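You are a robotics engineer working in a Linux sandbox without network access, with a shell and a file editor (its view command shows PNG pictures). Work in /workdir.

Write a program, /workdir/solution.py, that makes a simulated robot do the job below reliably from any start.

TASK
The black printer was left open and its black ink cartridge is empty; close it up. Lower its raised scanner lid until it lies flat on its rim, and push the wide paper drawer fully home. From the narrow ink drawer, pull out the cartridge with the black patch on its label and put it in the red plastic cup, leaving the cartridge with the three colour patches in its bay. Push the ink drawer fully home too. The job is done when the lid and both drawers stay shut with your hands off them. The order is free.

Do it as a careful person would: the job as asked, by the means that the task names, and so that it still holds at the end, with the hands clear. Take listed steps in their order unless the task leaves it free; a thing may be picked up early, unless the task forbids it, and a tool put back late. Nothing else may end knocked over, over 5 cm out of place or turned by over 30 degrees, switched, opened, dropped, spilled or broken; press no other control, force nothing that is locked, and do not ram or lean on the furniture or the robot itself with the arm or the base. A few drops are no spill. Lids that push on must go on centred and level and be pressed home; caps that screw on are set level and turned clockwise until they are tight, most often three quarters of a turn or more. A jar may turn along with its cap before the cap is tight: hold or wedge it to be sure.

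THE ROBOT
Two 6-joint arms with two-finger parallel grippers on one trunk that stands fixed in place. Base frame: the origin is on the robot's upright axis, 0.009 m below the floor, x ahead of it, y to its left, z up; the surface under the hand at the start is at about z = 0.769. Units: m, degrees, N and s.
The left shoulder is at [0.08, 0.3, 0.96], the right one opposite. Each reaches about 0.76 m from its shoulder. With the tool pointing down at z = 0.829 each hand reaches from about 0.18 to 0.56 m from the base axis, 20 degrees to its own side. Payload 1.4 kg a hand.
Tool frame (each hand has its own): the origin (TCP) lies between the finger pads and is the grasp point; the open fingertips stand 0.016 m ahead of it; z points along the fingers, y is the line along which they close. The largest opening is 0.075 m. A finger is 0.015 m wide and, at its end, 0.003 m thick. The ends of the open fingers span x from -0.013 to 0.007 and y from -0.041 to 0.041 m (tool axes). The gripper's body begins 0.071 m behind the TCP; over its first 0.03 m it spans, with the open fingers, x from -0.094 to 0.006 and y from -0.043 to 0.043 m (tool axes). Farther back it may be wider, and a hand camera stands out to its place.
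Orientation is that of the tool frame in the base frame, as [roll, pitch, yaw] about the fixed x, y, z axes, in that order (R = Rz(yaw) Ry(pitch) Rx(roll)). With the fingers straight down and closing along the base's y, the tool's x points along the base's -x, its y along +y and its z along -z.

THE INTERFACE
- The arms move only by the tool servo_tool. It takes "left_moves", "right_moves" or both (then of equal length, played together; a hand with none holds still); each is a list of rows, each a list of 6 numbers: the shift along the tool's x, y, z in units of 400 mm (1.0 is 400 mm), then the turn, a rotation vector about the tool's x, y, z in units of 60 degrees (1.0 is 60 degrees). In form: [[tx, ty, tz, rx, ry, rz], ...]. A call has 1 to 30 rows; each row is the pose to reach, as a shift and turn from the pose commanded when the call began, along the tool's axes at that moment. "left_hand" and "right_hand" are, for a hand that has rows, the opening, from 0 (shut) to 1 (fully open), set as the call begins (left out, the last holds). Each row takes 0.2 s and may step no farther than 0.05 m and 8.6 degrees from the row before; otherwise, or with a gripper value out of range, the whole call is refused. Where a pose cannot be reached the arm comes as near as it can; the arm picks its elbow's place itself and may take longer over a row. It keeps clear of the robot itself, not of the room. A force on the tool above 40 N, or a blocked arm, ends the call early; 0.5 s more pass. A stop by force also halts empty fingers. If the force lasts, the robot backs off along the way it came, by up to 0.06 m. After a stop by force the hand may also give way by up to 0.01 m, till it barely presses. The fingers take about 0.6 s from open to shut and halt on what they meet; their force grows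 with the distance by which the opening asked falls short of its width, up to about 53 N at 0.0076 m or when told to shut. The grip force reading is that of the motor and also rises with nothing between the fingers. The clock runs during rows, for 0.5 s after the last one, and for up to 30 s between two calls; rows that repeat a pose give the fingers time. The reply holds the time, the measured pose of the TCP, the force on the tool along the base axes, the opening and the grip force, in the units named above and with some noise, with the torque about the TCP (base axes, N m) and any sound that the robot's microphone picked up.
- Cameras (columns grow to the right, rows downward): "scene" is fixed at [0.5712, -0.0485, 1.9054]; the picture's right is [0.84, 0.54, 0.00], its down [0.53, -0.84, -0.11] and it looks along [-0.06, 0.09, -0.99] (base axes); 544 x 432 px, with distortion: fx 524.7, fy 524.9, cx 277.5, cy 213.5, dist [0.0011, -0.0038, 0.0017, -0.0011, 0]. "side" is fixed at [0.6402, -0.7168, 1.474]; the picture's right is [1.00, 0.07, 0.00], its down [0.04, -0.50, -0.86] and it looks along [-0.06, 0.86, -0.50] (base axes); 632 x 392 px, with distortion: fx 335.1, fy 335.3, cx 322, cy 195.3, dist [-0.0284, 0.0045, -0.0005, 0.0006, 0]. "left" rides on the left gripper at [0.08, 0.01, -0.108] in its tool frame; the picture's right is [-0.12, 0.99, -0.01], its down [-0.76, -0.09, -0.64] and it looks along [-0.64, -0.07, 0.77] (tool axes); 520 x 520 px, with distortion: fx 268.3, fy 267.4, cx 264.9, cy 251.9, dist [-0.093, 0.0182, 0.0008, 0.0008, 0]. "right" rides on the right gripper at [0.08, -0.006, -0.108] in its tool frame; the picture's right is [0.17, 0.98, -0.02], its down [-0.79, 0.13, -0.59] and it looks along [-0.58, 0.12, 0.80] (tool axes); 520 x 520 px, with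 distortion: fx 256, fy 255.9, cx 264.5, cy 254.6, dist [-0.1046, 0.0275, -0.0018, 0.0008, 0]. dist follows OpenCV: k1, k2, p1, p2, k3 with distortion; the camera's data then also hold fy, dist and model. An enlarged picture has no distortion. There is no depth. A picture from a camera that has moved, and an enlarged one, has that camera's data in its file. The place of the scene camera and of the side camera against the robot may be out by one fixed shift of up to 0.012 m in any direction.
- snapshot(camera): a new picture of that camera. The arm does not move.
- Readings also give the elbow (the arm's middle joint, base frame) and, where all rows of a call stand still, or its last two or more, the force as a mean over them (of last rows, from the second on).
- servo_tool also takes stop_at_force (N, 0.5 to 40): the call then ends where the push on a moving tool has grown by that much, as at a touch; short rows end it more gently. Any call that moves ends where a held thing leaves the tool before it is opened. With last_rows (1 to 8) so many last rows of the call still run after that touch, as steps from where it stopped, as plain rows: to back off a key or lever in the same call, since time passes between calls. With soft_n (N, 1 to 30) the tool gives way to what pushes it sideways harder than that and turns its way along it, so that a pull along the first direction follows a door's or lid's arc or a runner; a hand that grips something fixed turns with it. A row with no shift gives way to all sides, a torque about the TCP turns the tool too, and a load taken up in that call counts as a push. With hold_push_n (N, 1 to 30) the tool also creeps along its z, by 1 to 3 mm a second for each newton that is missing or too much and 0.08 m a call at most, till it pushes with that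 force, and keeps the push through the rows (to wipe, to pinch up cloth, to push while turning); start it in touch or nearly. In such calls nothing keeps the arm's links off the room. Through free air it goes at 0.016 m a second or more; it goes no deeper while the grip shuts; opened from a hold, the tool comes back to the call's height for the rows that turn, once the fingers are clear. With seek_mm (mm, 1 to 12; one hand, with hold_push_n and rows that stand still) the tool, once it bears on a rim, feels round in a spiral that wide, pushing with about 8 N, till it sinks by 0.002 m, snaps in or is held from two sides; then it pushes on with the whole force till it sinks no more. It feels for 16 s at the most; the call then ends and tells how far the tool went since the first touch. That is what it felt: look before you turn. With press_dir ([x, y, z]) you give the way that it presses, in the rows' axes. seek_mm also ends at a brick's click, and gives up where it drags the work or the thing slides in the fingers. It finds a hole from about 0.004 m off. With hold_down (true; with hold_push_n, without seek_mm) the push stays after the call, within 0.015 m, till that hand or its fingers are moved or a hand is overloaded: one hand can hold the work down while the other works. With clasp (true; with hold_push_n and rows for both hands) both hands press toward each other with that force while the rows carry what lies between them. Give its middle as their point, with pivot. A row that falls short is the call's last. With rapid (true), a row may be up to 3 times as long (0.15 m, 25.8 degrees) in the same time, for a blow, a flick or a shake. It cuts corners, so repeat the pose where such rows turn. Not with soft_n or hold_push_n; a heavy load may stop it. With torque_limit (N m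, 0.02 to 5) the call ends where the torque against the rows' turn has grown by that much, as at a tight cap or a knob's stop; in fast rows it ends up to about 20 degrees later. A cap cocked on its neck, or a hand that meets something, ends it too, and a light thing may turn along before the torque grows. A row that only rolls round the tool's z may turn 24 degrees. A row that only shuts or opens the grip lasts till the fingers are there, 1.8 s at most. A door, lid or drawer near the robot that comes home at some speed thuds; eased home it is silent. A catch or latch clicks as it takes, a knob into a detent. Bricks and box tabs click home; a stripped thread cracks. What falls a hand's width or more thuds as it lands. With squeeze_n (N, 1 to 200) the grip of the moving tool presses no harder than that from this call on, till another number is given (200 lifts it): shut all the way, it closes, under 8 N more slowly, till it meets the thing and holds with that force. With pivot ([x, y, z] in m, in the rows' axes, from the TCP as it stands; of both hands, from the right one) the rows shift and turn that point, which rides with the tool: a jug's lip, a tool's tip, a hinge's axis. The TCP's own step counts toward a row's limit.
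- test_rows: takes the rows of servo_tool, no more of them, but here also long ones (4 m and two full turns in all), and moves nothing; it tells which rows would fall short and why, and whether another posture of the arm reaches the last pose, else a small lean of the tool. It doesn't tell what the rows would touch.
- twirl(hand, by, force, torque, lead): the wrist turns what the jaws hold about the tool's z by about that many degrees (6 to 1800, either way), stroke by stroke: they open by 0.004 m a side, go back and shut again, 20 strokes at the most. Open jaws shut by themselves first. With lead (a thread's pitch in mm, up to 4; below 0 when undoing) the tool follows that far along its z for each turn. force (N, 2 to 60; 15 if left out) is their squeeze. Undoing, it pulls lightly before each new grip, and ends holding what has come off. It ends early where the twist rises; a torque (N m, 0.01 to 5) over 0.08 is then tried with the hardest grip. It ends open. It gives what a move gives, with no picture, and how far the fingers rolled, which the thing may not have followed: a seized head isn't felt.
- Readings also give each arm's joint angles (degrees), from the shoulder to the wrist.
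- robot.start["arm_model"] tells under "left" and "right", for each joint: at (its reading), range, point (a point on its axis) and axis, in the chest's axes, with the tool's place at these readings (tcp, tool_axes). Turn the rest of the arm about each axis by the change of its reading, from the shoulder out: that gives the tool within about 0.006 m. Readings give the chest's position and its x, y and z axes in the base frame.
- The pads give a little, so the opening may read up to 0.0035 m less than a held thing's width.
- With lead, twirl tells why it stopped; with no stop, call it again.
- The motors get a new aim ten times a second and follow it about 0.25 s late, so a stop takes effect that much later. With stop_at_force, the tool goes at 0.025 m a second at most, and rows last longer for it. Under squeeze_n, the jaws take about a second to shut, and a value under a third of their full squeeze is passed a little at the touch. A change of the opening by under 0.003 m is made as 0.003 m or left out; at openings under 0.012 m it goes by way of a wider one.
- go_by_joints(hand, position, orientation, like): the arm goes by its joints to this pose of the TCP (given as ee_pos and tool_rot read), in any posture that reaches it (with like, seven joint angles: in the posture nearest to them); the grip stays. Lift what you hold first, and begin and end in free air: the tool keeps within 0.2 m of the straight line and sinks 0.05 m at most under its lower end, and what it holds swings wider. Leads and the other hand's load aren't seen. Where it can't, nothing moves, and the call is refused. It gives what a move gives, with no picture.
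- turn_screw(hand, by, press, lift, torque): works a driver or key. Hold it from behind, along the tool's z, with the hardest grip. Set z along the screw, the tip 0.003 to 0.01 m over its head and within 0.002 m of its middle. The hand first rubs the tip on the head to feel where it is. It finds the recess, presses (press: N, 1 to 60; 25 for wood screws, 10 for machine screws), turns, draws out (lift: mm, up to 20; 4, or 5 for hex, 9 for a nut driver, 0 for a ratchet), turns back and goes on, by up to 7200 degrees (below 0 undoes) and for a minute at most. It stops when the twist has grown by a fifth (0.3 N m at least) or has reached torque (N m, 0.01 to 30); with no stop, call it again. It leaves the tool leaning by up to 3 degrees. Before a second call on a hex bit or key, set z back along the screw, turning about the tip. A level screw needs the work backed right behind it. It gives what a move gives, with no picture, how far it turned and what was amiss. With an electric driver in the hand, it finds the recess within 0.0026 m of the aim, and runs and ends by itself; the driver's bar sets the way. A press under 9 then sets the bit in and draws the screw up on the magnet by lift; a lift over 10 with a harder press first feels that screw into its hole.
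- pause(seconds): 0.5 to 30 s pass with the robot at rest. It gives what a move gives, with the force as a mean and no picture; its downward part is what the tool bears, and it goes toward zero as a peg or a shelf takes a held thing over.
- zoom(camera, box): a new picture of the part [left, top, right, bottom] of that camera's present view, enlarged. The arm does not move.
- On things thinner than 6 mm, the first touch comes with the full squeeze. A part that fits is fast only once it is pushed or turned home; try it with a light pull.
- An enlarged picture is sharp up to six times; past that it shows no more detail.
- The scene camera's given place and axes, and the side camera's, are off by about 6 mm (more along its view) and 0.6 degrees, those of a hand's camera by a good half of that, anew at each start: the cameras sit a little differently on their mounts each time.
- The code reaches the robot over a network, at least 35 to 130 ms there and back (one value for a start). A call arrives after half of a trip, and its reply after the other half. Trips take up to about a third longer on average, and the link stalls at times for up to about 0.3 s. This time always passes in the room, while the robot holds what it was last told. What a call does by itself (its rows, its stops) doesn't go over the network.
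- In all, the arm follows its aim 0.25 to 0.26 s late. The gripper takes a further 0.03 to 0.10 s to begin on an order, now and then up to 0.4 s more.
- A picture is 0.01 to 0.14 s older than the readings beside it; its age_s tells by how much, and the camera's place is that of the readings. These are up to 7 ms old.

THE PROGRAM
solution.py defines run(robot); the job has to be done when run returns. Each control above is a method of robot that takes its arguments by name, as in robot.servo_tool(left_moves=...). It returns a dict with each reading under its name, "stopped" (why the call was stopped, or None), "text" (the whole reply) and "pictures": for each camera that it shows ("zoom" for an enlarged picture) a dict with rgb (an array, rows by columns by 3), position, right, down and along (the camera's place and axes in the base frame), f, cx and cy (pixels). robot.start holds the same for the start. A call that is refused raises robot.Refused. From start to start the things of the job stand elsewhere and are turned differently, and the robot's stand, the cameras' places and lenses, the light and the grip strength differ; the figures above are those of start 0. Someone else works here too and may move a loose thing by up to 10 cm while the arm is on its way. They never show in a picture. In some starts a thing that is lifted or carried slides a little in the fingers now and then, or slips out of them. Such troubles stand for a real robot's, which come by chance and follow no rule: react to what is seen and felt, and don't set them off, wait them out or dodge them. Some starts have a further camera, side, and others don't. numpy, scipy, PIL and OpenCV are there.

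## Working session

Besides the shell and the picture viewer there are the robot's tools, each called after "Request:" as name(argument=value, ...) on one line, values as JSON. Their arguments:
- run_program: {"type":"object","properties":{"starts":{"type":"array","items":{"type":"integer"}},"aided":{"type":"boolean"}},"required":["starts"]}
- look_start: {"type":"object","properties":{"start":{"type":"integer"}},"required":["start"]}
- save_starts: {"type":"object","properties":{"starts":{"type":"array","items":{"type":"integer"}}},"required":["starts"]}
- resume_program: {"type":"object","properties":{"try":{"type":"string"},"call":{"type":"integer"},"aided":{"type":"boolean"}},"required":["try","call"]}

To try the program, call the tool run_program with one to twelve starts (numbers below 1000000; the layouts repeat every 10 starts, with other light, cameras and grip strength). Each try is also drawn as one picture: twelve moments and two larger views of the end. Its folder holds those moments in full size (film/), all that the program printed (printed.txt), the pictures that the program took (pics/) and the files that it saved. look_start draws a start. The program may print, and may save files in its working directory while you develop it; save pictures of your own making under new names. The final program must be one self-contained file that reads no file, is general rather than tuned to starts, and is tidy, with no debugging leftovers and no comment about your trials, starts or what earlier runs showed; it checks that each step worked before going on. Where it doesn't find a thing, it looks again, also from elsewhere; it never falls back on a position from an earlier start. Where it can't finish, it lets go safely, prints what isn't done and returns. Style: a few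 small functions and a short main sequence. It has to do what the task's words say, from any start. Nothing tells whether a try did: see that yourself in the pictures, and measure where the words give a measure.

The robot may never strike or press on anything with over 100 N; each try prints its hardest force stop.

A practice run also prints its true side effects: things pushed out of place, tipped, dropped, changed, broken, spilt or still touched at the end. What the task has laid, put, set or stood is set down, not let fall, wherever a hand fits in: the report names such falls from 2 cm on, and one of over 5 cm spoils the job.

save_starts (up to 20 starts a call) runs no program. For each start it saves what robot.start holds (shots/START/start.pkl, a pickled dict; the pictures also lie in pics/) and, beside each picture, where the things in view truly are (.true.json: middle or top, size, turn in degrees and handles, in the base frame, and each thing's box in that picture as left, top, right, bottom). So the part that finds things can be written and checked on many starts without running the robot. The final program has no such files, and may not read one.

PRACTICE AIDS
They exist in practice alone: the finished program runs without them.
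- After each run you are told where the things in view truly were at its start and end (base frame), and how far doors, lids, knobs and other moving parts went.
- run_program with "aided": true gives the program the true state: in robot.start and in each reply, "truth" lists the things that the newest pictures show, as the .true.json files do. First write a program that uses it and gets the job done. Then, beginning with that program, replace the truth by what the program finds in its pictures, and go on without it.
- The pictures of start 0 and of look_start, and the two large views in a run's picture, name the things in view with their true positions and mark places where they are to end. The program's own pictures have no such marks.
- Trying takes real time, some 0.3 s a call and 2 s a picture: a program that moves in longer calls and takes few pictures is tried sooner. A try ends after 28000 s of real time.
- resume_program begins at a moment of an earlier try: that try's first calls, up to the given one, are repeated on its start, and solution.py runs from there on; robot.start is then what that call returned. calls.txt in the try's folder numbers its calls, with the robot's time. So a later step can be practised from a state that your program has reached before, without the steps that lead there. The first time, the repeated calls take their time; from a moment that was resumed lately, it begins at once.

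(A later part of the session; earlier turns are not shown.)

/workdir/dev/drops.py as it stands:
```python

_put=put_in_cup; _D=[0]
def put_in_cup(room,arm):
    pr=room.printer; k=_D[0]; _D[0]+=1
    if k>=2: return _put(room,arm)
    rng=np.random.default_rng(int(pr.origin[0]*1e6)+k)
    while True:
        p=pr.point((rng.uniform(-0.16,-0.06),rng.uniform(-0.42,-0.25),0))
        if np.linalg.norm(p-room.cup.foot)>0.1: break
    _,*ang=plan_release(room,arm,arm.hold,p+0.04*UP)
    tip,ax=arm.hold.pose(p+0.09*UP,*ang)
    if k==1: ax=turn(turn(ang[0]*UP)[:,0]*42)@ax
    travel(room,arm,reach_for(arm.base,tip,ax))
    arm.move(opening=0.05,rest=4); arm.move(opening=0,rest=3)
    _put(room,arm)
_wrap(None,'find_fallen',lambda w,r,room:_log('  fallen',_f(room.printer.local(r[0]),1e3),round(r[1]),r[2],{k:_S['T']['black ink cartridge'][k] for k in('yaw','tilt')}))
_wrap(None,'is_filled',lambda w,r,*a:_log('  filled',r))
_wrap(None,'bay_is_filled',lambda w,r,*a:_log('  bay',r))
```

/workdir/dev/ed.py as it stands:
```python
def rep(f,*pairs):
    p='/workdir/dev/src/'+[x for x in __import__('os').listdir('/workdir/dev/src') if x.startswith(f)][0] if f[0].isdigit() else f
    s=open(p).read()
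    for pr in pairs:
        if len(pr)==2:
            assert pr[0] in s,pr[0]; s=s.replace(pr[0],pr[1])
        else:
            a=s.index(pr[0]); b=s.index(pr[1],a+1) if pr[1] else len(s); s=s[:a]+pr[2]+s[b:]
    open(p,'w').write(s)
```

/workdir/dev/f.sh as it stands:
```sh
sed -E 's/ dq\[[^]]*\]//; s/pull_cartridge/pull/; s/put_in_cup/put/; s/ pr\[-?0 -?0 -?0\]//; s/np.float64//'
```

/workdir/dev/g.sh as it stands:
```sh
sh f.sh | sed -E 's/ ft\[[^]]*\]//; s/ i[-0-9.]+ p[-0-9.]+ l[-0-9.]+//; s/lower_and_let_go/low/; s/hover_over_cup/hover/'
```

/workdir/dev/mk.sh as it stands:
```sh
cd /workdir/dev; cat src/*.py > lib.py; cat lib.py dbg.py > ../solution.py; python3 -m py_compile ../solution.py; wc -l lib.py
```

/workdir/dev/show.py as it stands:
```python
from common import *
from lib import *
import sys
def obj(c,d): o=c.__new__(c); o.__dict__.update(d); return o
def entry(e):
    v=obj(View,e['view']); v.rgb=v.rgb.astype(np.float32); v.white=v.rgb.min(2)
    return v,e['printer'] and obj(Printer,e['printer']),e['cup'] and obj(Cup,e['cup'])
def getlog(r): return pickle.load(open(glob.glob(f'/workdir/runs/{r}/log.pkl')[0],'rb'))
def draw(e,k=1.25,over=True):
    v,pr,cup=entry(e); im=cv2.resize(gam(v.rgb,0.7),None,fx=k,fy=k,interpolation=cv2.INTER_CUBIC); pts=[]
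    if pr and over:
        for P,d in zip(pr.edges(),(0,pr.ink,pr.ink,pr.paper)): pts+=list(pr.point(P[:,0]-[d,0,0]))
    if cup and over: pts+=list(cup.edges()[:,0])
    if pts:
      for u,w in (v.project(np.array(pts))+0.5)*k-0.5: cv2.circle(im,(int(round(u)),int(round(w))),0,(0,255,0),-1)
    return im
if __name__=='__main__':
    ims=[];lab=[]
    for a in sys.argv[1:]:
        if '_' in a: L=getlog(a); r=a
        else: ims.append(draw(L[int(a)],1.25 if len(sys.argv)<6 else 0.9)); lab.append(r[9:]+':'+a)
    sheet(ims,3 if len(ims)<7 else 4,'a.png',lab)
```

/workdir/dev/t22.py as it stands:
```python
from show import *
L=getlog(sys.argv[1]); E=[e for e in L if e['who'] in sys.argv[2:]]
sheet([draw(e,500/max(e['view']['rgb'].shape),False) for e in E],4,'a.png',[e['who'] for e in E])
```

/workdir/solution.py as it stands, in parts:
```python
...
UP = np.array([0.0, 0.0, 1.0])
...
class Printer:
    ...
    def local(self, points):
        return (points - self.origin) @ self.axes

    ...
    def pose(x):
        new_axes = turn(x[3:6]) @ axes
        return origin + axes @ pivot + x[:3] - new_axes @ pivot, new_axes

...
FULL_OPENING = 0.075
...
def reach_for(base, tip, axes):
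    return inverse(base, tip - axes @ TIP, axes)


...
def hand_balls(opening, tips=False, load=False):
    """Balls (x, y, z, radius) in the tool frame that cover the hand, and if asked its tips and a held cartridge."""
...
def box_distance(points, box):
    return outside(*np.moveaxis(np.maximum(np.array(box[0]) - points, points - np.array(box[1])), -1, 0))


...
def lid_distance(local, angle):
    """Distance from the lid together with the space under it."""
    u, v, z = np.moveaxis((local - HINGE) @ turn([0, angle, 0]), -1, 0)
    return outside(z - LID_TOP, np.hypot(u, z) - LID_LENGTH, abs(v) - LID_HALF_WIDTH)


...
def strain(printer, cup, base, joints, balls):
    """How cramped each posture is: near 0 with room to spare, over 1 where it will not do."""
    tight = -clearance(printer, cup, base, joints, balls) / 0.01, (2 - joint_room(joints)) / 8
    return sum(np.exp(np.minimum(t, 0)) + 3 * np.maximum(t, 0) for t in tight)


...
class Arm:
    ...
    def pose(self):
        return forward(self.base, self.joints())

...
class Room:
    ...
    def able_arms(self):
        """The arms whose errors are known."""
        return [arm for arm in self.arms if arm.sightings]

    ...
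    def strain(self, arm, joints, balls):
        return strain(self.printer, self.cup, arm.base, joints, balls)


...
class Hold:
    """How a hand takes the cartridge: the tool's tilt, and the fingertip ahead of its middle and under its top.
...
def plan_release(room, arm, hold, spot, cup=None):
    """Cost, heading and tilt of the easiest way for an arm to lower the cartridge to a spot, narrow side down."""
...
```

View /workdir/runs/018_start12/film.png

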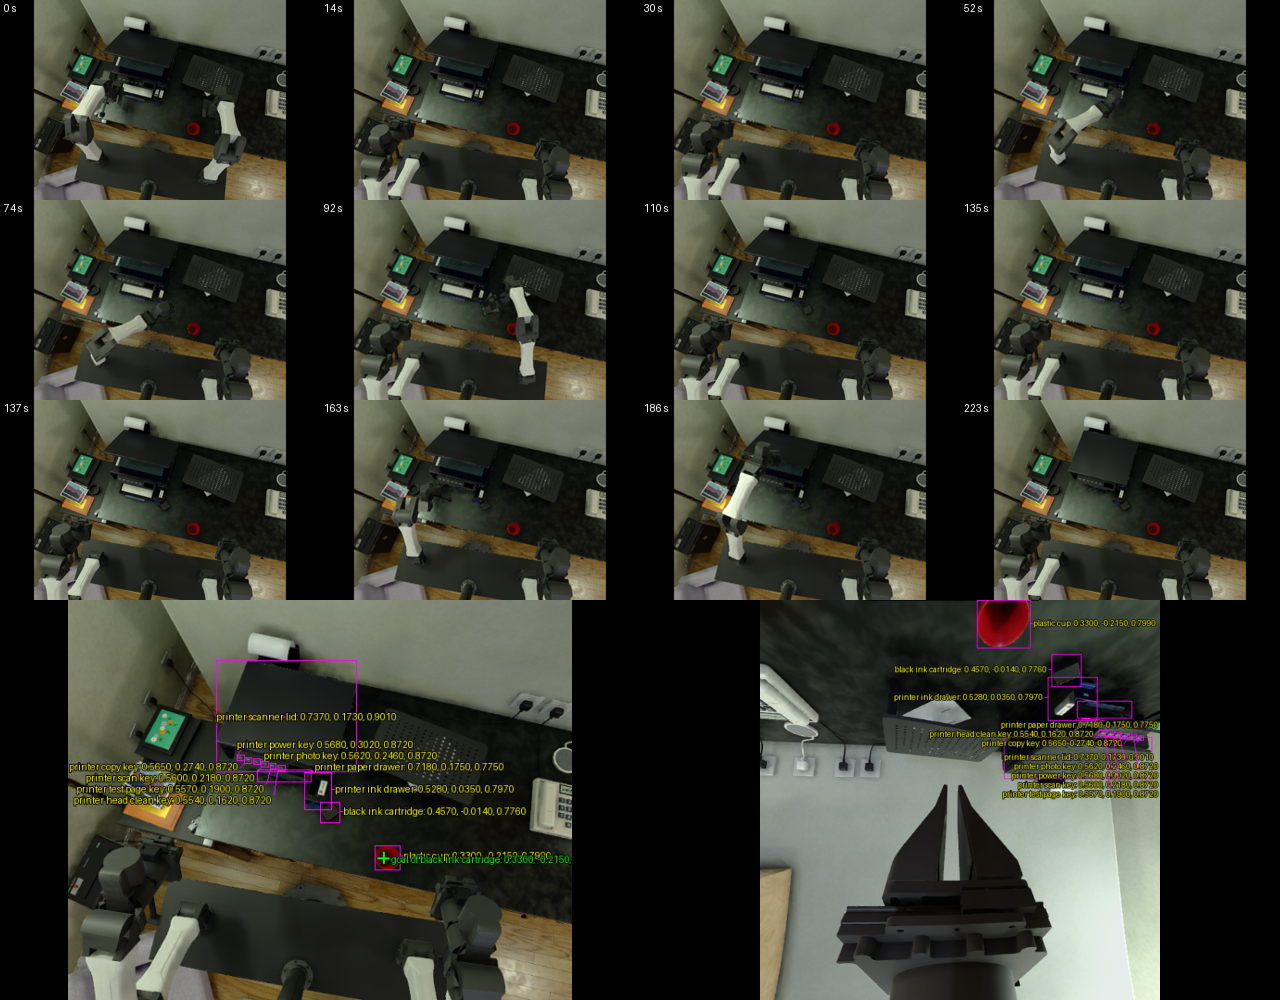

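```bash
cd /workdir/dev; cat > e.py <<'EOF'
from ed import rep
rep('10',("\nCUP_RADIUS,","CROWDED_DESK = ((-0.01, -1.0, -1.0), (1.0, -0.2, 0.12))  # beside the printer, where only the fingers may go\n\nCUP_RADIUS,"))
rep('40',("lid_distance(local, printer.lid), local[..., 2],\n","lid_distance(local, printer.lid), local[..., 2], box_distance(local, CROWDED_DESK) + (radii == 0),\n"))
rep('80',("90 * (size[1] > size[2])","90 * (size[2] == min(size))"),
("    opening, options = min(size[1]","    if not options:",'''    options = []
    for arm, quarter, tilt in itertools.product(room.able_arms(), range(4), range(-36, 46, 9)):
        hold = Hold(tilt, 0, 0.015, size[[1, 0, 2]] if quarter % 2 else size)
        opening = min(hold.size[1] + 0.024, FULL_OPENING)
        poses = [hold.pose(spot + height * UP, yaw + 90 * quarter, tilt) for height in (0.09, 0.04, 0.02, 0)]
        postures = np.array([reach_for(arm.base, *pose) for pose in poses])
        cost = room.strain(arm, postures, hand_balls(opening, tips=True)).max()
        if cost < 1.5:
            cost += 60 * hold.size[1] + plan_release(room, arm, hold, room.cup.seat)[0]
            options.append((cost, arm, hold, opening, postures))
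'''),
("    _, arm, hold, postures = min","    _, arm, hold, opening, postures = min"))
EOF
python3 e.py; sh mk.sh; sed -i 's/if k>=2: return/if k>=1: return/; s/if k==1: ax=/if k==0: ax=/' drops.py; cat drops.py >> ../solution.py
```

```text
1293 lib.py
```

Request:
run_program(starts=[12,20], aided=true)

```text
start 12: the program ran to its end; ended at 309 s after 191 calls; force stops 0; side effects: red cup was pushed out of place; red cup is still touched; picture: runs/019_start12/film.png
truly, at the start (base frame, m): printer scanner lid middle [0.759, 0.171, 0.983], turned to 30.0 degrees (shut 0.0, open 70.0); printer paper drawer middle [0.638, 0.182, 0.775], slid to 0.08 (shut 0.0, open 0.29); black ink cartridge middle [0.525, 0.051, 0.808], turned -96.0 degrees; plastic cup middle [0.33, -0.215, 0.799], turned -56.0 degrees; printer ink drawer middle [0.527, 0.035, 0.797], slid to 0.0933 (shut 0.0, open 0.1); printer copy key middle [0.565, 0.274, 0.872], slid to -0.0 (shut 0.0, open 0.003); printer power key middle [0.568, 0.302, 0.872], slid to -0.0 (shut 0.0, open 0.003); printer photo key middle [0.562, 0.246, 0.872], slid to -0.0 (shut 0.0, open 0.003); printer scan key middle [0.56, 0.218, 0.872], slid to -0.0 (shut 0.0, open 0.003); printer test page key middle [0.557, 0.19, 0.872], slid to -0.0 (shut 0.0, open 0.003); printer head clean key middle [0.554, 0.162, 0.872], slid to -0.0 (shut 0.0, open 0.003); power adapter middle [0.35, 0.451, 0.707], turned -124.0 degrees; perforated monitor riser middle [0.673, -0.303, 0.821], turned -103.0 degrees; stack of copy paper middle [0.646, 0.182, 0.779], turned -96.0 degrees; colour ink cartridge middle [0.522, 0.021, 0.808], turned -96.0 degrees; statement envelope middle [0.7, -0.339, 0.766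], turned -53.0 degrees
truly, at the end (base frame, m): printer scanner lid middle [0.758, 0.171, 0.981], turned to 29.5 degrees (shut 0.0, open 70.0); printer paper drawer middle [0.718, 0.175, 0.775], slid to 0.0 (shut 0.0, open 0.29); black ink cartridge middle [0.241, -0.295, 1.096], turned 5.0 degrees; plastic cup middle [0.237, -0.294, 1.078], turned -135.0 degrees; printer ink drawer middle [0.527, 0.036, 0.797], slid to 0.0939 (shut 0.0, open 0.1); printer copy key middle [0.565, 0.274, 0.872], slid to -0.0 (shut 0.0, open 0.003); printer photo key middle [0.562, 0.246, 0.872], slid to -0.0 (shut 0.0, open 0.003); printer power key middle [0.568, 0.302, 0.872], slid to -0.0 (shut 0.0, open 0.003); printer scan key middle [0.56, 0.218, 0.872], slid to -0.0 (shut 0.0, open 0.003); printer test page key middle [0.557, 0.19, 0.872], slid to -0.0 (shut 0.0, open 0.003); printer head clean key middle [0.554, 0.162, 0.872], slid to -0.0 (shut 0.0, open 0.003)
truly, parts that move: printer scanner lid turns from 0 (shut) to 70 (open) degrees: 30 at the start, 29.5 to 30 on the way, 29.5 at the end; printer paper drawer slides from 0 (shut) to 290 (open) mm: 80 at the start, -0 to 80 on the way, 0 at the end; printer ink drawer slides from 0 (shut) to 100 (open) mm: 93.3 at the start, 93.2 to 93.9 on the way, 93.9 at the end; printer copy key slides from 0 (shut) to 3 (open) mm: -0 at the start, -0 to -0 on the way, -0 at the end; printer power key slides from 0 (shut) to 3 (open) mm: -0 at the start, -0 to -0 on the way, -0 at the end; printer photo key slides from 0 (shut) to 3 (open) mm: -0 at the start, -0 to -0 on the way, -0 at the end; printer scan key slides from 0 (shut) to 3 (open) mm: -0 at the start, -0 to -0 on the way, -0 at the end; printer test page key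 slides from 0 (shut) to 3 (open) mm: -0 at the start, -0 to -0 on the way, -0 at the end
move cartridge - the cartridge is not between the fingers
move cartridge - the cup is not seen
move cartridge - the cup is not seen
move cartridge - the cup is not seen
move cartridge - the cup is not seen
Not done: black cartridge in the cup, ink drawer shut

start 20: the program ran to its end; ended at 250 s after 164 calls; force stops 0; side effects: none; picture: runs/019_start20/film.png
truly, at the start (base frame, m): printer scanner lid middle [0.826, 0.171, 0.982], turned to 28.0 degrees (shut 0.0, open 70.0); printer paper drawer middle [0.707, 0.168, 0.779], slid to 0.08 (shut 0.0, open 0.29); black ink cartridge middle [0.606, 0.025, 0.812], turned 91.0 degrees; plastic cup middle [0.565, -0.203, 0.803], turned 39.0 degrees; printer ink drawer middle [0.611, 0.009, 0.802], slid to 0.0966 (shut 0.0, open 0.1); power adapter middle [0.401, 0.422, 0.707], turned -103.0 degrees; printer power key middle [0.623, 0.278, 0.876], slid to -0.0 (shut 0.0, open 0.003); printer copy key middle [0.623, 0.25, 0.876], slid to -0.0 (shut 0.0, open 0.003); printer photo key middle [0.624, 0.222, 0.876], slid to -0.0 (shut 0.0, open 0.003); printer scan key middle [0.625, 0.194, 0.876], slid to -0.0 (shut 0.0, open 0.003); printer test page key middle [0.625, 0.167, 0.876], slid to -0.0 (shut 0.0, open 0.003); printer head clean key middle [0.626, 0.139, 0.876], slid to -0.0 (shut 0.0, open 0.003); black tape roll middle [0.544, 0.503, 0.692], turned 3.0 degrees; stack of copy paper middle [0.715, 0.168, 0.784], turned -89.0 degrees; wooden plaque middle [0.421, 0.595, 0.681], turned -93.0 degrees; colour ink cartridge middle [0.607, -0.006, 0.812], turned -89.0 degrees
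truly, at the end (base frame, m): printer scanner lid middle [0.806, 0.17, 0.906], turned to -0.0 degrees (shut 0.0, open 70.0); printer paper drawer middle [0.787, 0.17, 0.779], slid to 0.0 (shut 0.0, open 0.29); black ink cartridge middle [0.562, -0.203, 0.811], turned -50.0 degrees; plastic cup middle [0.564, -0.202, 0.803], turned 40.0 degrees; printer ink drawer middle [0.708, 0.012, 0.802], slid to 0.0 (shut 0.0, open 0.1); printer power key middle [0.623, 0.278, 0.876], slid to -0.0 (shut 0.0, open 0.003)
truly, parts that move: printer scanner lid turns from 0 (shut) to 70 (open) degrees: 28 at the start, -0 to 28 on the way, -0 at the end; printer paper drawer slides from 0 (shut) to 290 (open) mm: 80 at the start, -0 to 80 on the way, 0 at the end; printer ink drawer slides from 0 (shut) to 100 (open) mm: 96.6 at the start, -0 to 98.3 on the way, 0 at the end; printer power key slides from 0 (shut) to 3 (open) mm: -0 at the start, -0 to -0 on the way, -0 at the end; printer copy key slides from 0 (shut) to 3 (open) mm: -0 at the start, -0 to -0 on the way, -0 at the end; printer photo key slides from 0 (shut) to 3 (open) mm: -0 at the start, -0 to -0 on the way, -0 at the end; printer scan key slides from 0 (shut) to 3 (open) mm: -0 at the start, -0 to -0 on the way, -0 at the end; printer test page key slides from 0 (shut) to 3 (open) mm: -0 at the start, -0 to -0 on the way, -0 at the end
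move cartridge - the cartridge is not between the fingers
The printer is closed up and the cartridge is in the cup.
```

```bash
cd /workdir/dev; for s in 12 20; do grep "fallen\|filled\|bay\|pick\|STOP\|hover\|lower\|put_in\|above" ../runs/019_start$s/out.txt | grep -v view | sh g.sh | cut -c1-140| sed -n '/fallen/,$p' | head -24; done
```

```text
  fallen [-183.5 -240.6 -0.0] 66 [0.052 0.046 0.022] {'yaw': -25.0, 'tilt': 90}
60 r pick_up/travel tip[-184.2 -242.4 93.5] err[-0.7 -1.8 -3.5] op75.1
61 r pick_up tip[-185.6 -240.9 7.1] err[-2.1 -0.3 0.1] op74.7
62 r pick_up tip[-185.8 -241.5 7.7] err[-0.2 -0.6 0.6] op51.1 | c[-182 -244 11] t90 cup[-208 -425 34]
63 r pick_up tip[-182.7 -242.9 96.6] err[0.9 -2.2 -0.4] op51.1 | c[-182 -244 100] t90 cup[-208 -425 34]
65 r hover/travel tip[-211.2 -421.9 130.8] err[-2.7 -0.9 -1.2] op51.1 | c[-207 -426 136] t1 cup[-208 -425 34]
67 r put/slide tip[-213.4 -426.7 103.0] err[-0.9 -0.9 -3.2] op51.1 | c[-209 -432 109] t1 cup[-208 -425 34]
  above False
70 r low/slide tip[-213.4 -428.2 90.1] err[-1.3 -1.7 -3.1] op51.1 | c[-209 -433 96] t1 cup[-208 -425 34]
71 r low/slide tip[-213.1 -428.3 79.5] err[-1.1 -1.7 -3.7] op51.1 | c[-208 -433 85] t1 cup[-208 -425 34]
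72 r low/slide tip[-214.2 -428.0 69.8] err[-2.1 -1.4 -3.4] op51.1 | c[-209 -433 75] t1 cup[-208 -426 34]
73 r low/slide tip[-213.8 -428.4 61.1] err[-1.7 -1.8 -3.2] op51.1 | c[-209 -433 67] t1 cup[-207 -428 34]
74 r low/slide tip[-211.0 -425.4 58.8] err[1.0 1.1 2.6] op51.1 | c[-205 -431 65] t1 cup[-205 -428 34]
75 r low tip[-211.1 -424.2 60.3] err[-0.0 1.2 1.5] op54.4 | c[-206 -429 55] t5 cup[-207 -428 35]
76 r low/slide tip[-213.2 -427.1 117.1] err[-1.1 -0.6 0.8] op54.8 | c[-209 -433 112] t4 cup[-211 -433 92]
  bay False
  bay False
  bay False
  fallen [-145.8 -251.8 -0.0] 156 [0.052 0.046 0.022] {'yaw': -26.0, 'tilt': 90}
54 r pick_up/travel tip[-146.2 -250.5 95.2] err[-0.4 1.3 -1.8] op69.8
55 r pick_up tip[-146.6 -251.3 6.2] err[-0.8 0.6 -0.8] op69.8
56 r pick_up tip[-146.7 -250.9 5.1] err[-0.2 0.4 -1.2] op45.4 | c[-144 -253 11] t90 cup[-90 -368 34]
57 r pick_up tip[-146.8 -253.4 92.6] err[-1.0 -1.6 -4.4] op45.4 | c[-146 -253 98] t91 cup[-90 -368 34]
59 r hover/travel tip[-90.4 -367.9 131.8] err[-1.4 0.6 -3.3] op45.2 | c[-93 -362 131] t91 cup[-90 -368 34]
61 r put/slide tip[-87.1 -372.5 113.1] err[-0.2 0.2 -3.0] op45.2 | c[-90 -366 112] t91 cup[-90 -368 34]
  above False
67 r put/slide tip[-90.6 -377.2 105.8] err[-2.1 -1.0 -10.3] op45.2 | c[-94 -371 104] t90 cup[-90 -368 34]
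  above False
70 r put/slide tip[-86.3 -372.7 113.9] err[-0.9 0.2 -2.2] op45.2 | c[-89 -369 113] t91 cup[-90 -368 34]
  above False
76 r put/slide tip[-89.1 -376.5 108.3] err[-1.3 -0.3 -7.8] op45.2 | c[-92 -371 106] t90 cup[-90 -368 34]
  above False
82 r low/slide tip[-88.0 -376.7 100.2] err[0.2 -0.2 -3.0] op45.2 | c[-91 -371 99] t91 cup[-90 -368 34]
83 r low/slide tip[-88.6 -376.6 91.6] err[-0.4 -0.1 -1.6] op45.2 | c[-91 -371 91] t91 cup[-90 -368 34]
84 r low/slide tip[-89.2 -376.8 80.5] err[-1.0 -0.3 -2.6] op45.2 | c[-92 -371 80] t91 cup[-90 -368 34]
85 r low/slide tip[-88.7 -376.9 70.9] err[-0.5 -0.4 -3.2] op45.2 | c[-92 -371 70] t91 cup[-90 -368 34]
86 r low/slide tip[-87.6 -376.9 69.1] err[0.6 -0.4 3.0] op45.2 | c[-90 -371 69] t91 cup[-89 -368 34]
87 r low tip[-87.1 -376.9 70.5] err[0.5 -0.0 1.3] op55.3 | c[-93 -368 42] t95 cup[-91 -367 34]
88 r low/slide tip[-89.4 -376.4 125.0] err[-1.1 0.2 -1.1] op55.3
  filled True
  bay False
```

```bash
cd /workdir/dev; sed -n '/find_lid/,$p' ../runs/019_start12/out.txt | sh g.sh | sed -E 's/ c\[.*//' | cut -c1-110 | (head -7; echo ...; tail -5); grep "  lid" ../runs/01[6-9]*/out.txt; python3 t22.py 019_start12 find_lid
```

```text
  view 59 find_lid right
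  lid -1.0
  view 60 shut scene
  cup None
  plan plan_push 0.25 [0.07 5.15 22.86 -79.39 1.35 3.40 -4.74]
  plan plan_push 0.33 [-0.16 29.34 31.06 83.96 -1.49 2.03 -2.13]
166 r park/travel tip[-279.1 -514.6 342.0] err[-2.7 0.1 0.1] op57.7 |
...
../runs/016_start12/out.txt:  lid 29.0
../runs/017_start12/out.txt:  lid 29.0
../runs/018_start12/out.txt:  lid 29.0
../runs/019_start12/out.txt:  lid -1.0
../runs/019_start20/out.txt:  lid 27.5
```

View /workdir/tmp/a.png

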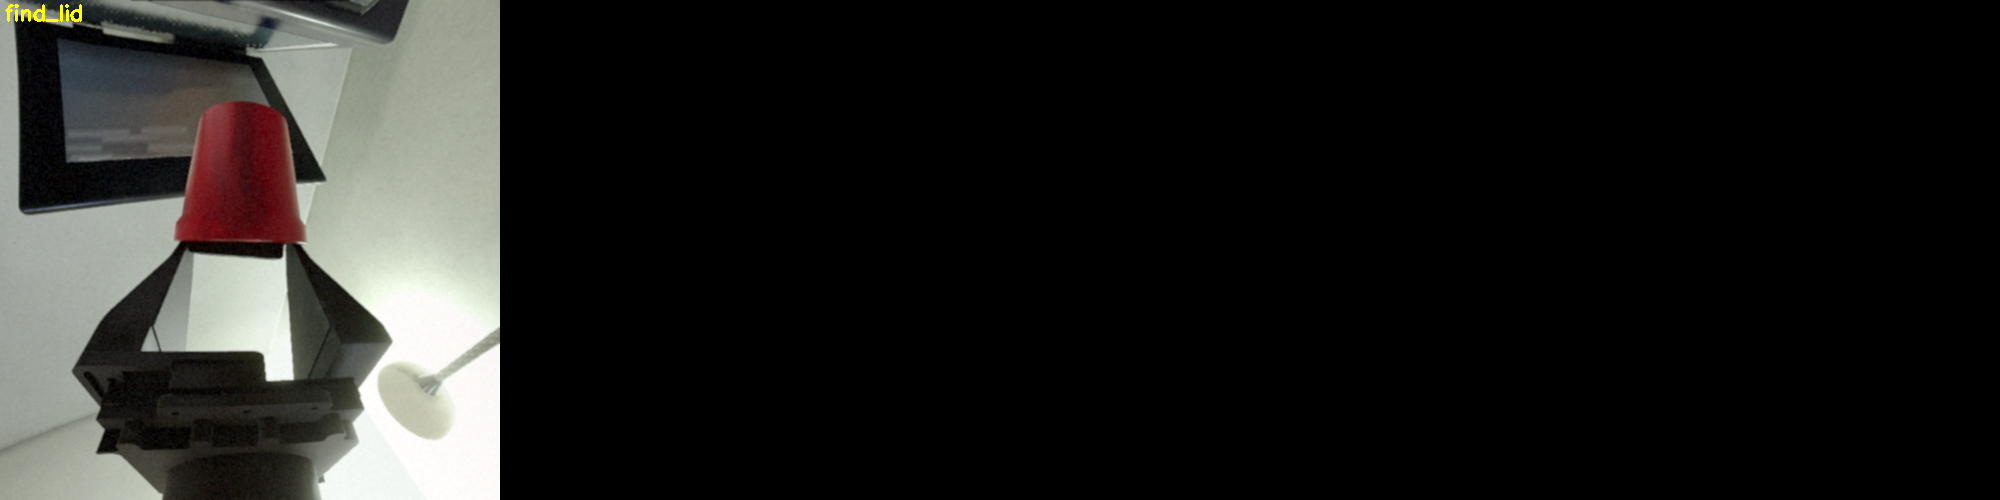

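```bash
cd /workdir/dev && ls && cat mk.sh && cat ed.py && wc -l src/*.py && cat src/80*
```

```text
common.py
dbg.py
drops.py
e.py
ed.py
f.sh
g.sh
lib.py
lib0.py
lib2.py
meas.py
mk.sh
show.py
src
src_v13
summ.py
t1.py
t10.py
t11.py
t12.py
t13.py
t13b.py
t14.py
t2.py
t20.py
t21.py
t22.py
t23.py
t24.py
t3.py
t4.py
t5.py
t6.py
t7.py
t8.py
t9.py
vis0.py
cd /workdir/dev; cat src/*.py > lib.py; cat lib.py dbg.py > ../solution.py; python3 -m py_compile ../solution.py; wc -l lib.py
def rep(f,*pairs):
    p='/workdir/dev/src/'+[x for x in __import__('os').listdir('/workdir/dev/src') if x.startswith(f)][0] if f[0].isdigit() else f
    s=open(p).read()
    for pr in pairs:
        if len(pr)==2:
            assert pr[0] in s,pr[0]; s=s.replace(pr[0],pr[1])
        else:
            a=s.index(pr[0]); b=s.index(pr[1],a+1) if pr[1] else len(s); s=s[:a]+pr[2]+s[b:]
    open(p,'w').write(s)
   73 src/10_head.py
  306 src/20_vision.py
   78 src/30_cup.py
  160 src/40_kin.py
  209 src/50_arm.py
  159 src/60_survey.py
   77 src/70_push.py
  203 src/80_cartridge.py
   28 src/90_run.py
 1293 total


# ---------------------------------------------------------------- taking the cartridge

GRASP_OPENING = 0.029
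GRASP_DEPTH = 0.0105


class Hold:
    """How a hand takes the cartridge: the tool's tilt, and the fingertip ahead of its middle and under its top.

    size is the cartridge's along the hand's heading, between the fingers and upward.
    """

    def __init__(self, tilt, ahead=0.0, depth=GRASP_DEPTH, size=CARTRIDGE):
        self.tilt, self.ahead, self.size = tilt, ahead, size
        self.middle = (-ahead, 0, depth - size[2] / 2) @ tool_axes(0, tilt)  # from the fingertip, in tool axes
        self.swing = 90 * (size[2] == min(size))  # that turns a narrow side of it down

    def pose(self, underside, yaw, tilt):
        """Fingertip and tool axes that put the cartridge over a point, with its lowest edge at that height."""
        swing, axes = np.radians(tilt - self.tilt), tool_axes(yaw, tilt)
        drop = (abs(np.sin(swing)) * self.size[0] + abs(np.cos(swing)) * self.size[2]) / 2
        return underside + np.multiply.outer(drop, UP) - axes @ self.middle, axes


def over_bay(printer, hold, height, back=0.0, aside=0.0):
    underside = printer.point(printer.label() + (-back, aside, height - CARTRIDGE[2]))
    return hold.pose(underside, heading(printer.axes[:, 0]), hold.tilt)


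def plan_pull(room, arm):
    """Cost and hold of the easiest way for an arm to pull the cartridge, as near its middle as may be."""
    holds = [Hold(*x) for x in grid(range(40, 59), np.arange(-0.014, 0.005, 0.002))]
    postures = [[reach_for(arm.base, *over_bay(room.printer, hold, h, aside=0.002)) for hold in holds] for h in (0, 0.06)]
    low, high = room.strain(arm, np.array(postures), hand_balls(GRASP_OPENING))
    unusual = [((hold.tilt - 48) / 12) ** 2 + 80 * abs(hold.ahead - 0.004) for hold in holds]
    costs = low + high + 5 * np.maximum(low - 0.6, 0) + unusual
    return costs.min(), holds[costs.argmin()]


def plan_release(room, arm, hold, spot, cup=None):
    """Cost, heading and tilt of the easiest way for an arm to lower the cartridge to a spot, narrow side down."""
    def cost(x):
        postures = np.array([reach_for(arm.base, *hold.pose(spot + h * UP, *x.T)) for h in (0.08, 0)])
        strains = strain(room.printer, cup, arm.base, postures, hand_balls(hold.size[1]))
        return strains.max(axis=0) + (postures[1, :, 4] / 150) ** 2 + abs(abs(x[:, 1] - hold.tilt) - hold.swing) / 25

    least, angles = plan(cost, (-150, -45), (150, 65))
    return least, *angles


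def check_hold(arm, hold):
    if abs(arm.opening - hold.size[1]) > 0.2 * hold.size[1]:
        arm.hold = None
        raise Trouble("the cartridge is not between the fingers")


def straddle(room, arm, hold):
    """Bring the open fingers down on both sides of the black cartridge in its bay."""
    printer = room.printer
    outward = np.sign(BAYS_V[printer.black_bay] - INK_V)
    back = max(printer.label()[0] + hold.ahead - PANEL_U + 0.014, 0.004)
    travel(room, arm, reach_for(arm.base, *over_bay(printer, hold, 0.09, back + 0.02)), opening=GRASP_OPENING, rest=3)
    sight_printer(room, arm)
    arm.slide(*over_bay(printer, hold, 0.035 + 0.002 * (hold.tilt - 40), back, 0.001 * outward), rest=2)
    sight_printer(room, arm)
    # The inner finger enters midway between the cartridges, and moves over as its thicker part follows.
    for height, aside, tolerance in np.array([(28, 1, 3), (18, 1, 1.5), (9, 1.5, 2.5), (0, 2.8, 2.5)]) / 1000:
        arm.slide(*over_bay(printer, hold, height, back * height / 0.028, aside * outward), 0.03)
        if arm.lag()[2] > 0.007:
            raise Trouble("the fingers do not get down beside the cartridge")
        arm.settle(tolerance)


def pull_cartridge(room):
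    """Grip the black cartridge across its width and draw it up out of its bay."""
    printer = room.printer
    options = [(*plan_pull(room, arm), arm) for arm in room.able_arms()]
    _, hold, arm = min(options, key=lambda o: o[0] + plan_release(room, o[2], o[1], room.cup.seat)[0])
    straddle(room, arm, hold)
    arm.move(opening=0, rest=3)
    check_hold(arm, hold)
    printer.seated, low = False, arm.tip()[2]
    for height in np.arange(0.012, 0.13, 0.01):
        arm.slide(*over_bay(printer, hold, height), 0.03)
        if arm.tip()[2] > low + 0.042:
            break
    else:
        raise Trouble("the cartridge does not come out")
    arm.slide(*over_bay(printer, hold, 0.075, 0.003, -0.002), 0.04)
    arm.hold = hold
    check_hold(arm, hold)


def pick_up(room, spot, yaw, size):
    """Lift the cartridge from where it lies on the desk."""
    options = []
    for arm, quarter, tilt in itertools.product(room.able_arms(), range(4), range(-36, 46, 9)):
        hold = Hold(tilt, 0, 0.015, size[[1, 0, 2]] if quarter % 2 else size)
        opening = min(hold.size[1] + 0.024, FULL_OPENING)
        poses = [hold.pose(spot + height * UP, yaw + 90 * quarter, tilt) for height in (0.09, 0.04, 0.02, 0)]
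        postures = np.array([reach_for(arm.base, *pose) for pose in poses])
        cost = room.strain(arm, postures, hand_balls(opening, tips=True)).max()
        if cost < 1.5:
            cost += 60 * hold.size[1] + plan_release(room, arm, hold, room.cup.seat)[0]
            options.append((cost, arm, hold, opening, postures))
    if not options:
        raise Trouble("no hand gets at the fallen cartridge")
    _, arm, hold, opening, postures = min(options, key=lambda option: option[0])
    travel(room, arm, postures[0], opening=opening)
    arm.move(postures[1:], 0.03, rest=2)
    arm.move([arm.joints()], opening=0, rest=5)
    arm.move(postures[::-1], 0.05)
    arm.hold = hold
    check_hold(arm, hold)


# ---------------------------------------------------------------- putting it in the cup

def seen_from_above(room, arm, yaw):
    """The level step from the held cartridge to the cup, by its label in the scene camera; or None."""
    expected = arm.tip() + arm.pose()[1] @ arm.hold.middle + CARTRIDGE[2] / 2 * UP
    view = room.from_above(Cup(room.cup.foot + 0.04 * UP, 2).edges()[:, 0])
    edges, axes = np.vstack(room.printer.label_edges(room.printer.black_bay)), turn(yaw * UP)
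    guesses = expected + np.outer(np.arange(-0.018, 0.02, 0.006), axes[:, 0])
    label = label_near(view, edges[edges[:, 0, 0] > 0], guesses, axes)
    cup = cup_in(view, room.printer.origin[2])
    return None if label is None or cup is None else (cup.rim - label) * (1, 1, 0)


def cup_under(room, arm):
    return cup_in(arm.view(), room.printer.origin[2], room.cup.size) or find_cup(room)


def hover_over_cup(room, arm):
    """Carry the cartridge over the cup, wherever that stands by now. Gives the hand's heading and tilt."""
    for _ in range(5):
        cost, *angles = plan_release(room, arm, arm.hold, room.cup.seat)
        if cost > 2.5:
            raise Trouble("the cup is out of reach")
        travel(room, arm, reach_for(arm.base, *arm.hold.pose(room.cup.rim + 0.04 * UP, *angles)), speed=0.1, rest=3)
        check_hold(arm, arm.hold)
        expected, room.cup = room.cup, cup_under(room, arm)
        if np.linalg.norm(room.cup.rim - expected.rim) < 0.025:
            return angles
    raise Trouble("the cup does not stay in one place")


def lower_and_let_go(arm, spot, angles):
    """Lower the cartridge to a spot, or until it rests on something, open the fingers and rise."""
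    hold = arm.hold
    for height in (0.037, 0.027, 0.017, 0.008, 0):
        arm.slide(*hold.pose(spot + height * UP, *angles), 0.03)
        if arm.lag()[2] > 0.005:
            break
    arm.move([arm.joints()], opening=arm.opening + 0.01, rest=3)
    arm.hold = None
    arm.slide(*hold.pose(spot + 0.06 * UP, *angles), rest=2)


def put_in_cup(room, arm):
    angles = hover_over_cup(room, arm)
    spot = room.cup.seat
    for _ in range(4):
        arm.slide(*arm.hold.pose(spot + 0.05 * UP, *angles), rest=2)
        check_hold(arm, arm.hold)
        step = seen_from_above(room, arm, angles[0])
        if step is None:
            room.cup = cup_under(room, arm)
            step = (room.cup.seat - spot - arm.lag()) * (1, 1, 0)
        if np.linalg.norm(step) > 0.035:
            raise Trouble("the cup has been moved")
        spot = spot + 0.8 * step
        if np.linalg.norm(step) < 0.003:
            break
    lower_and_let_go(arm, spot, angles)


def move_cartridge(room):
    """Get the black cartridge into the cup, from its bay or from wherever it has come to be."""
    if room.carrier():
        room.cup = find_cup(room)
    elif room.printer.seated or bay_is_filled(room):
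        pull_cartridge(room)
    elif cup_is_filled(room):
        return
    else:
        pick_up(room, *find_fallen(room))
    put_in_cup(room, room.carrier())
    if not cup_is_filled(room):
        raise Trouble("the cartridge is not in the cup")


def set_down(room):
    """Stand a cartridge that is still held on the desk beside the ink drawer."""
    arm = room.carrier()
    spots = room.printer.point(grid((-0.08, -0.13), (-0.26, -0.31, -0.36), (0,)))
    options = [(*plan_release(room, arm, arm.hold, spot, room.cup), spot)
               for spot in spots if np.linalg.norm(spot - room.cup.foot) > 0.055]
    _, *angles, spot = min(options, key=lambda option: option[0])
    travel(room, arm, reach_for(arm.base, *arm.hold.pose(spot + 0.09 * UP, *angles)), speed=0.1)
    lower_and_let_go(arm, spot, angles)
```

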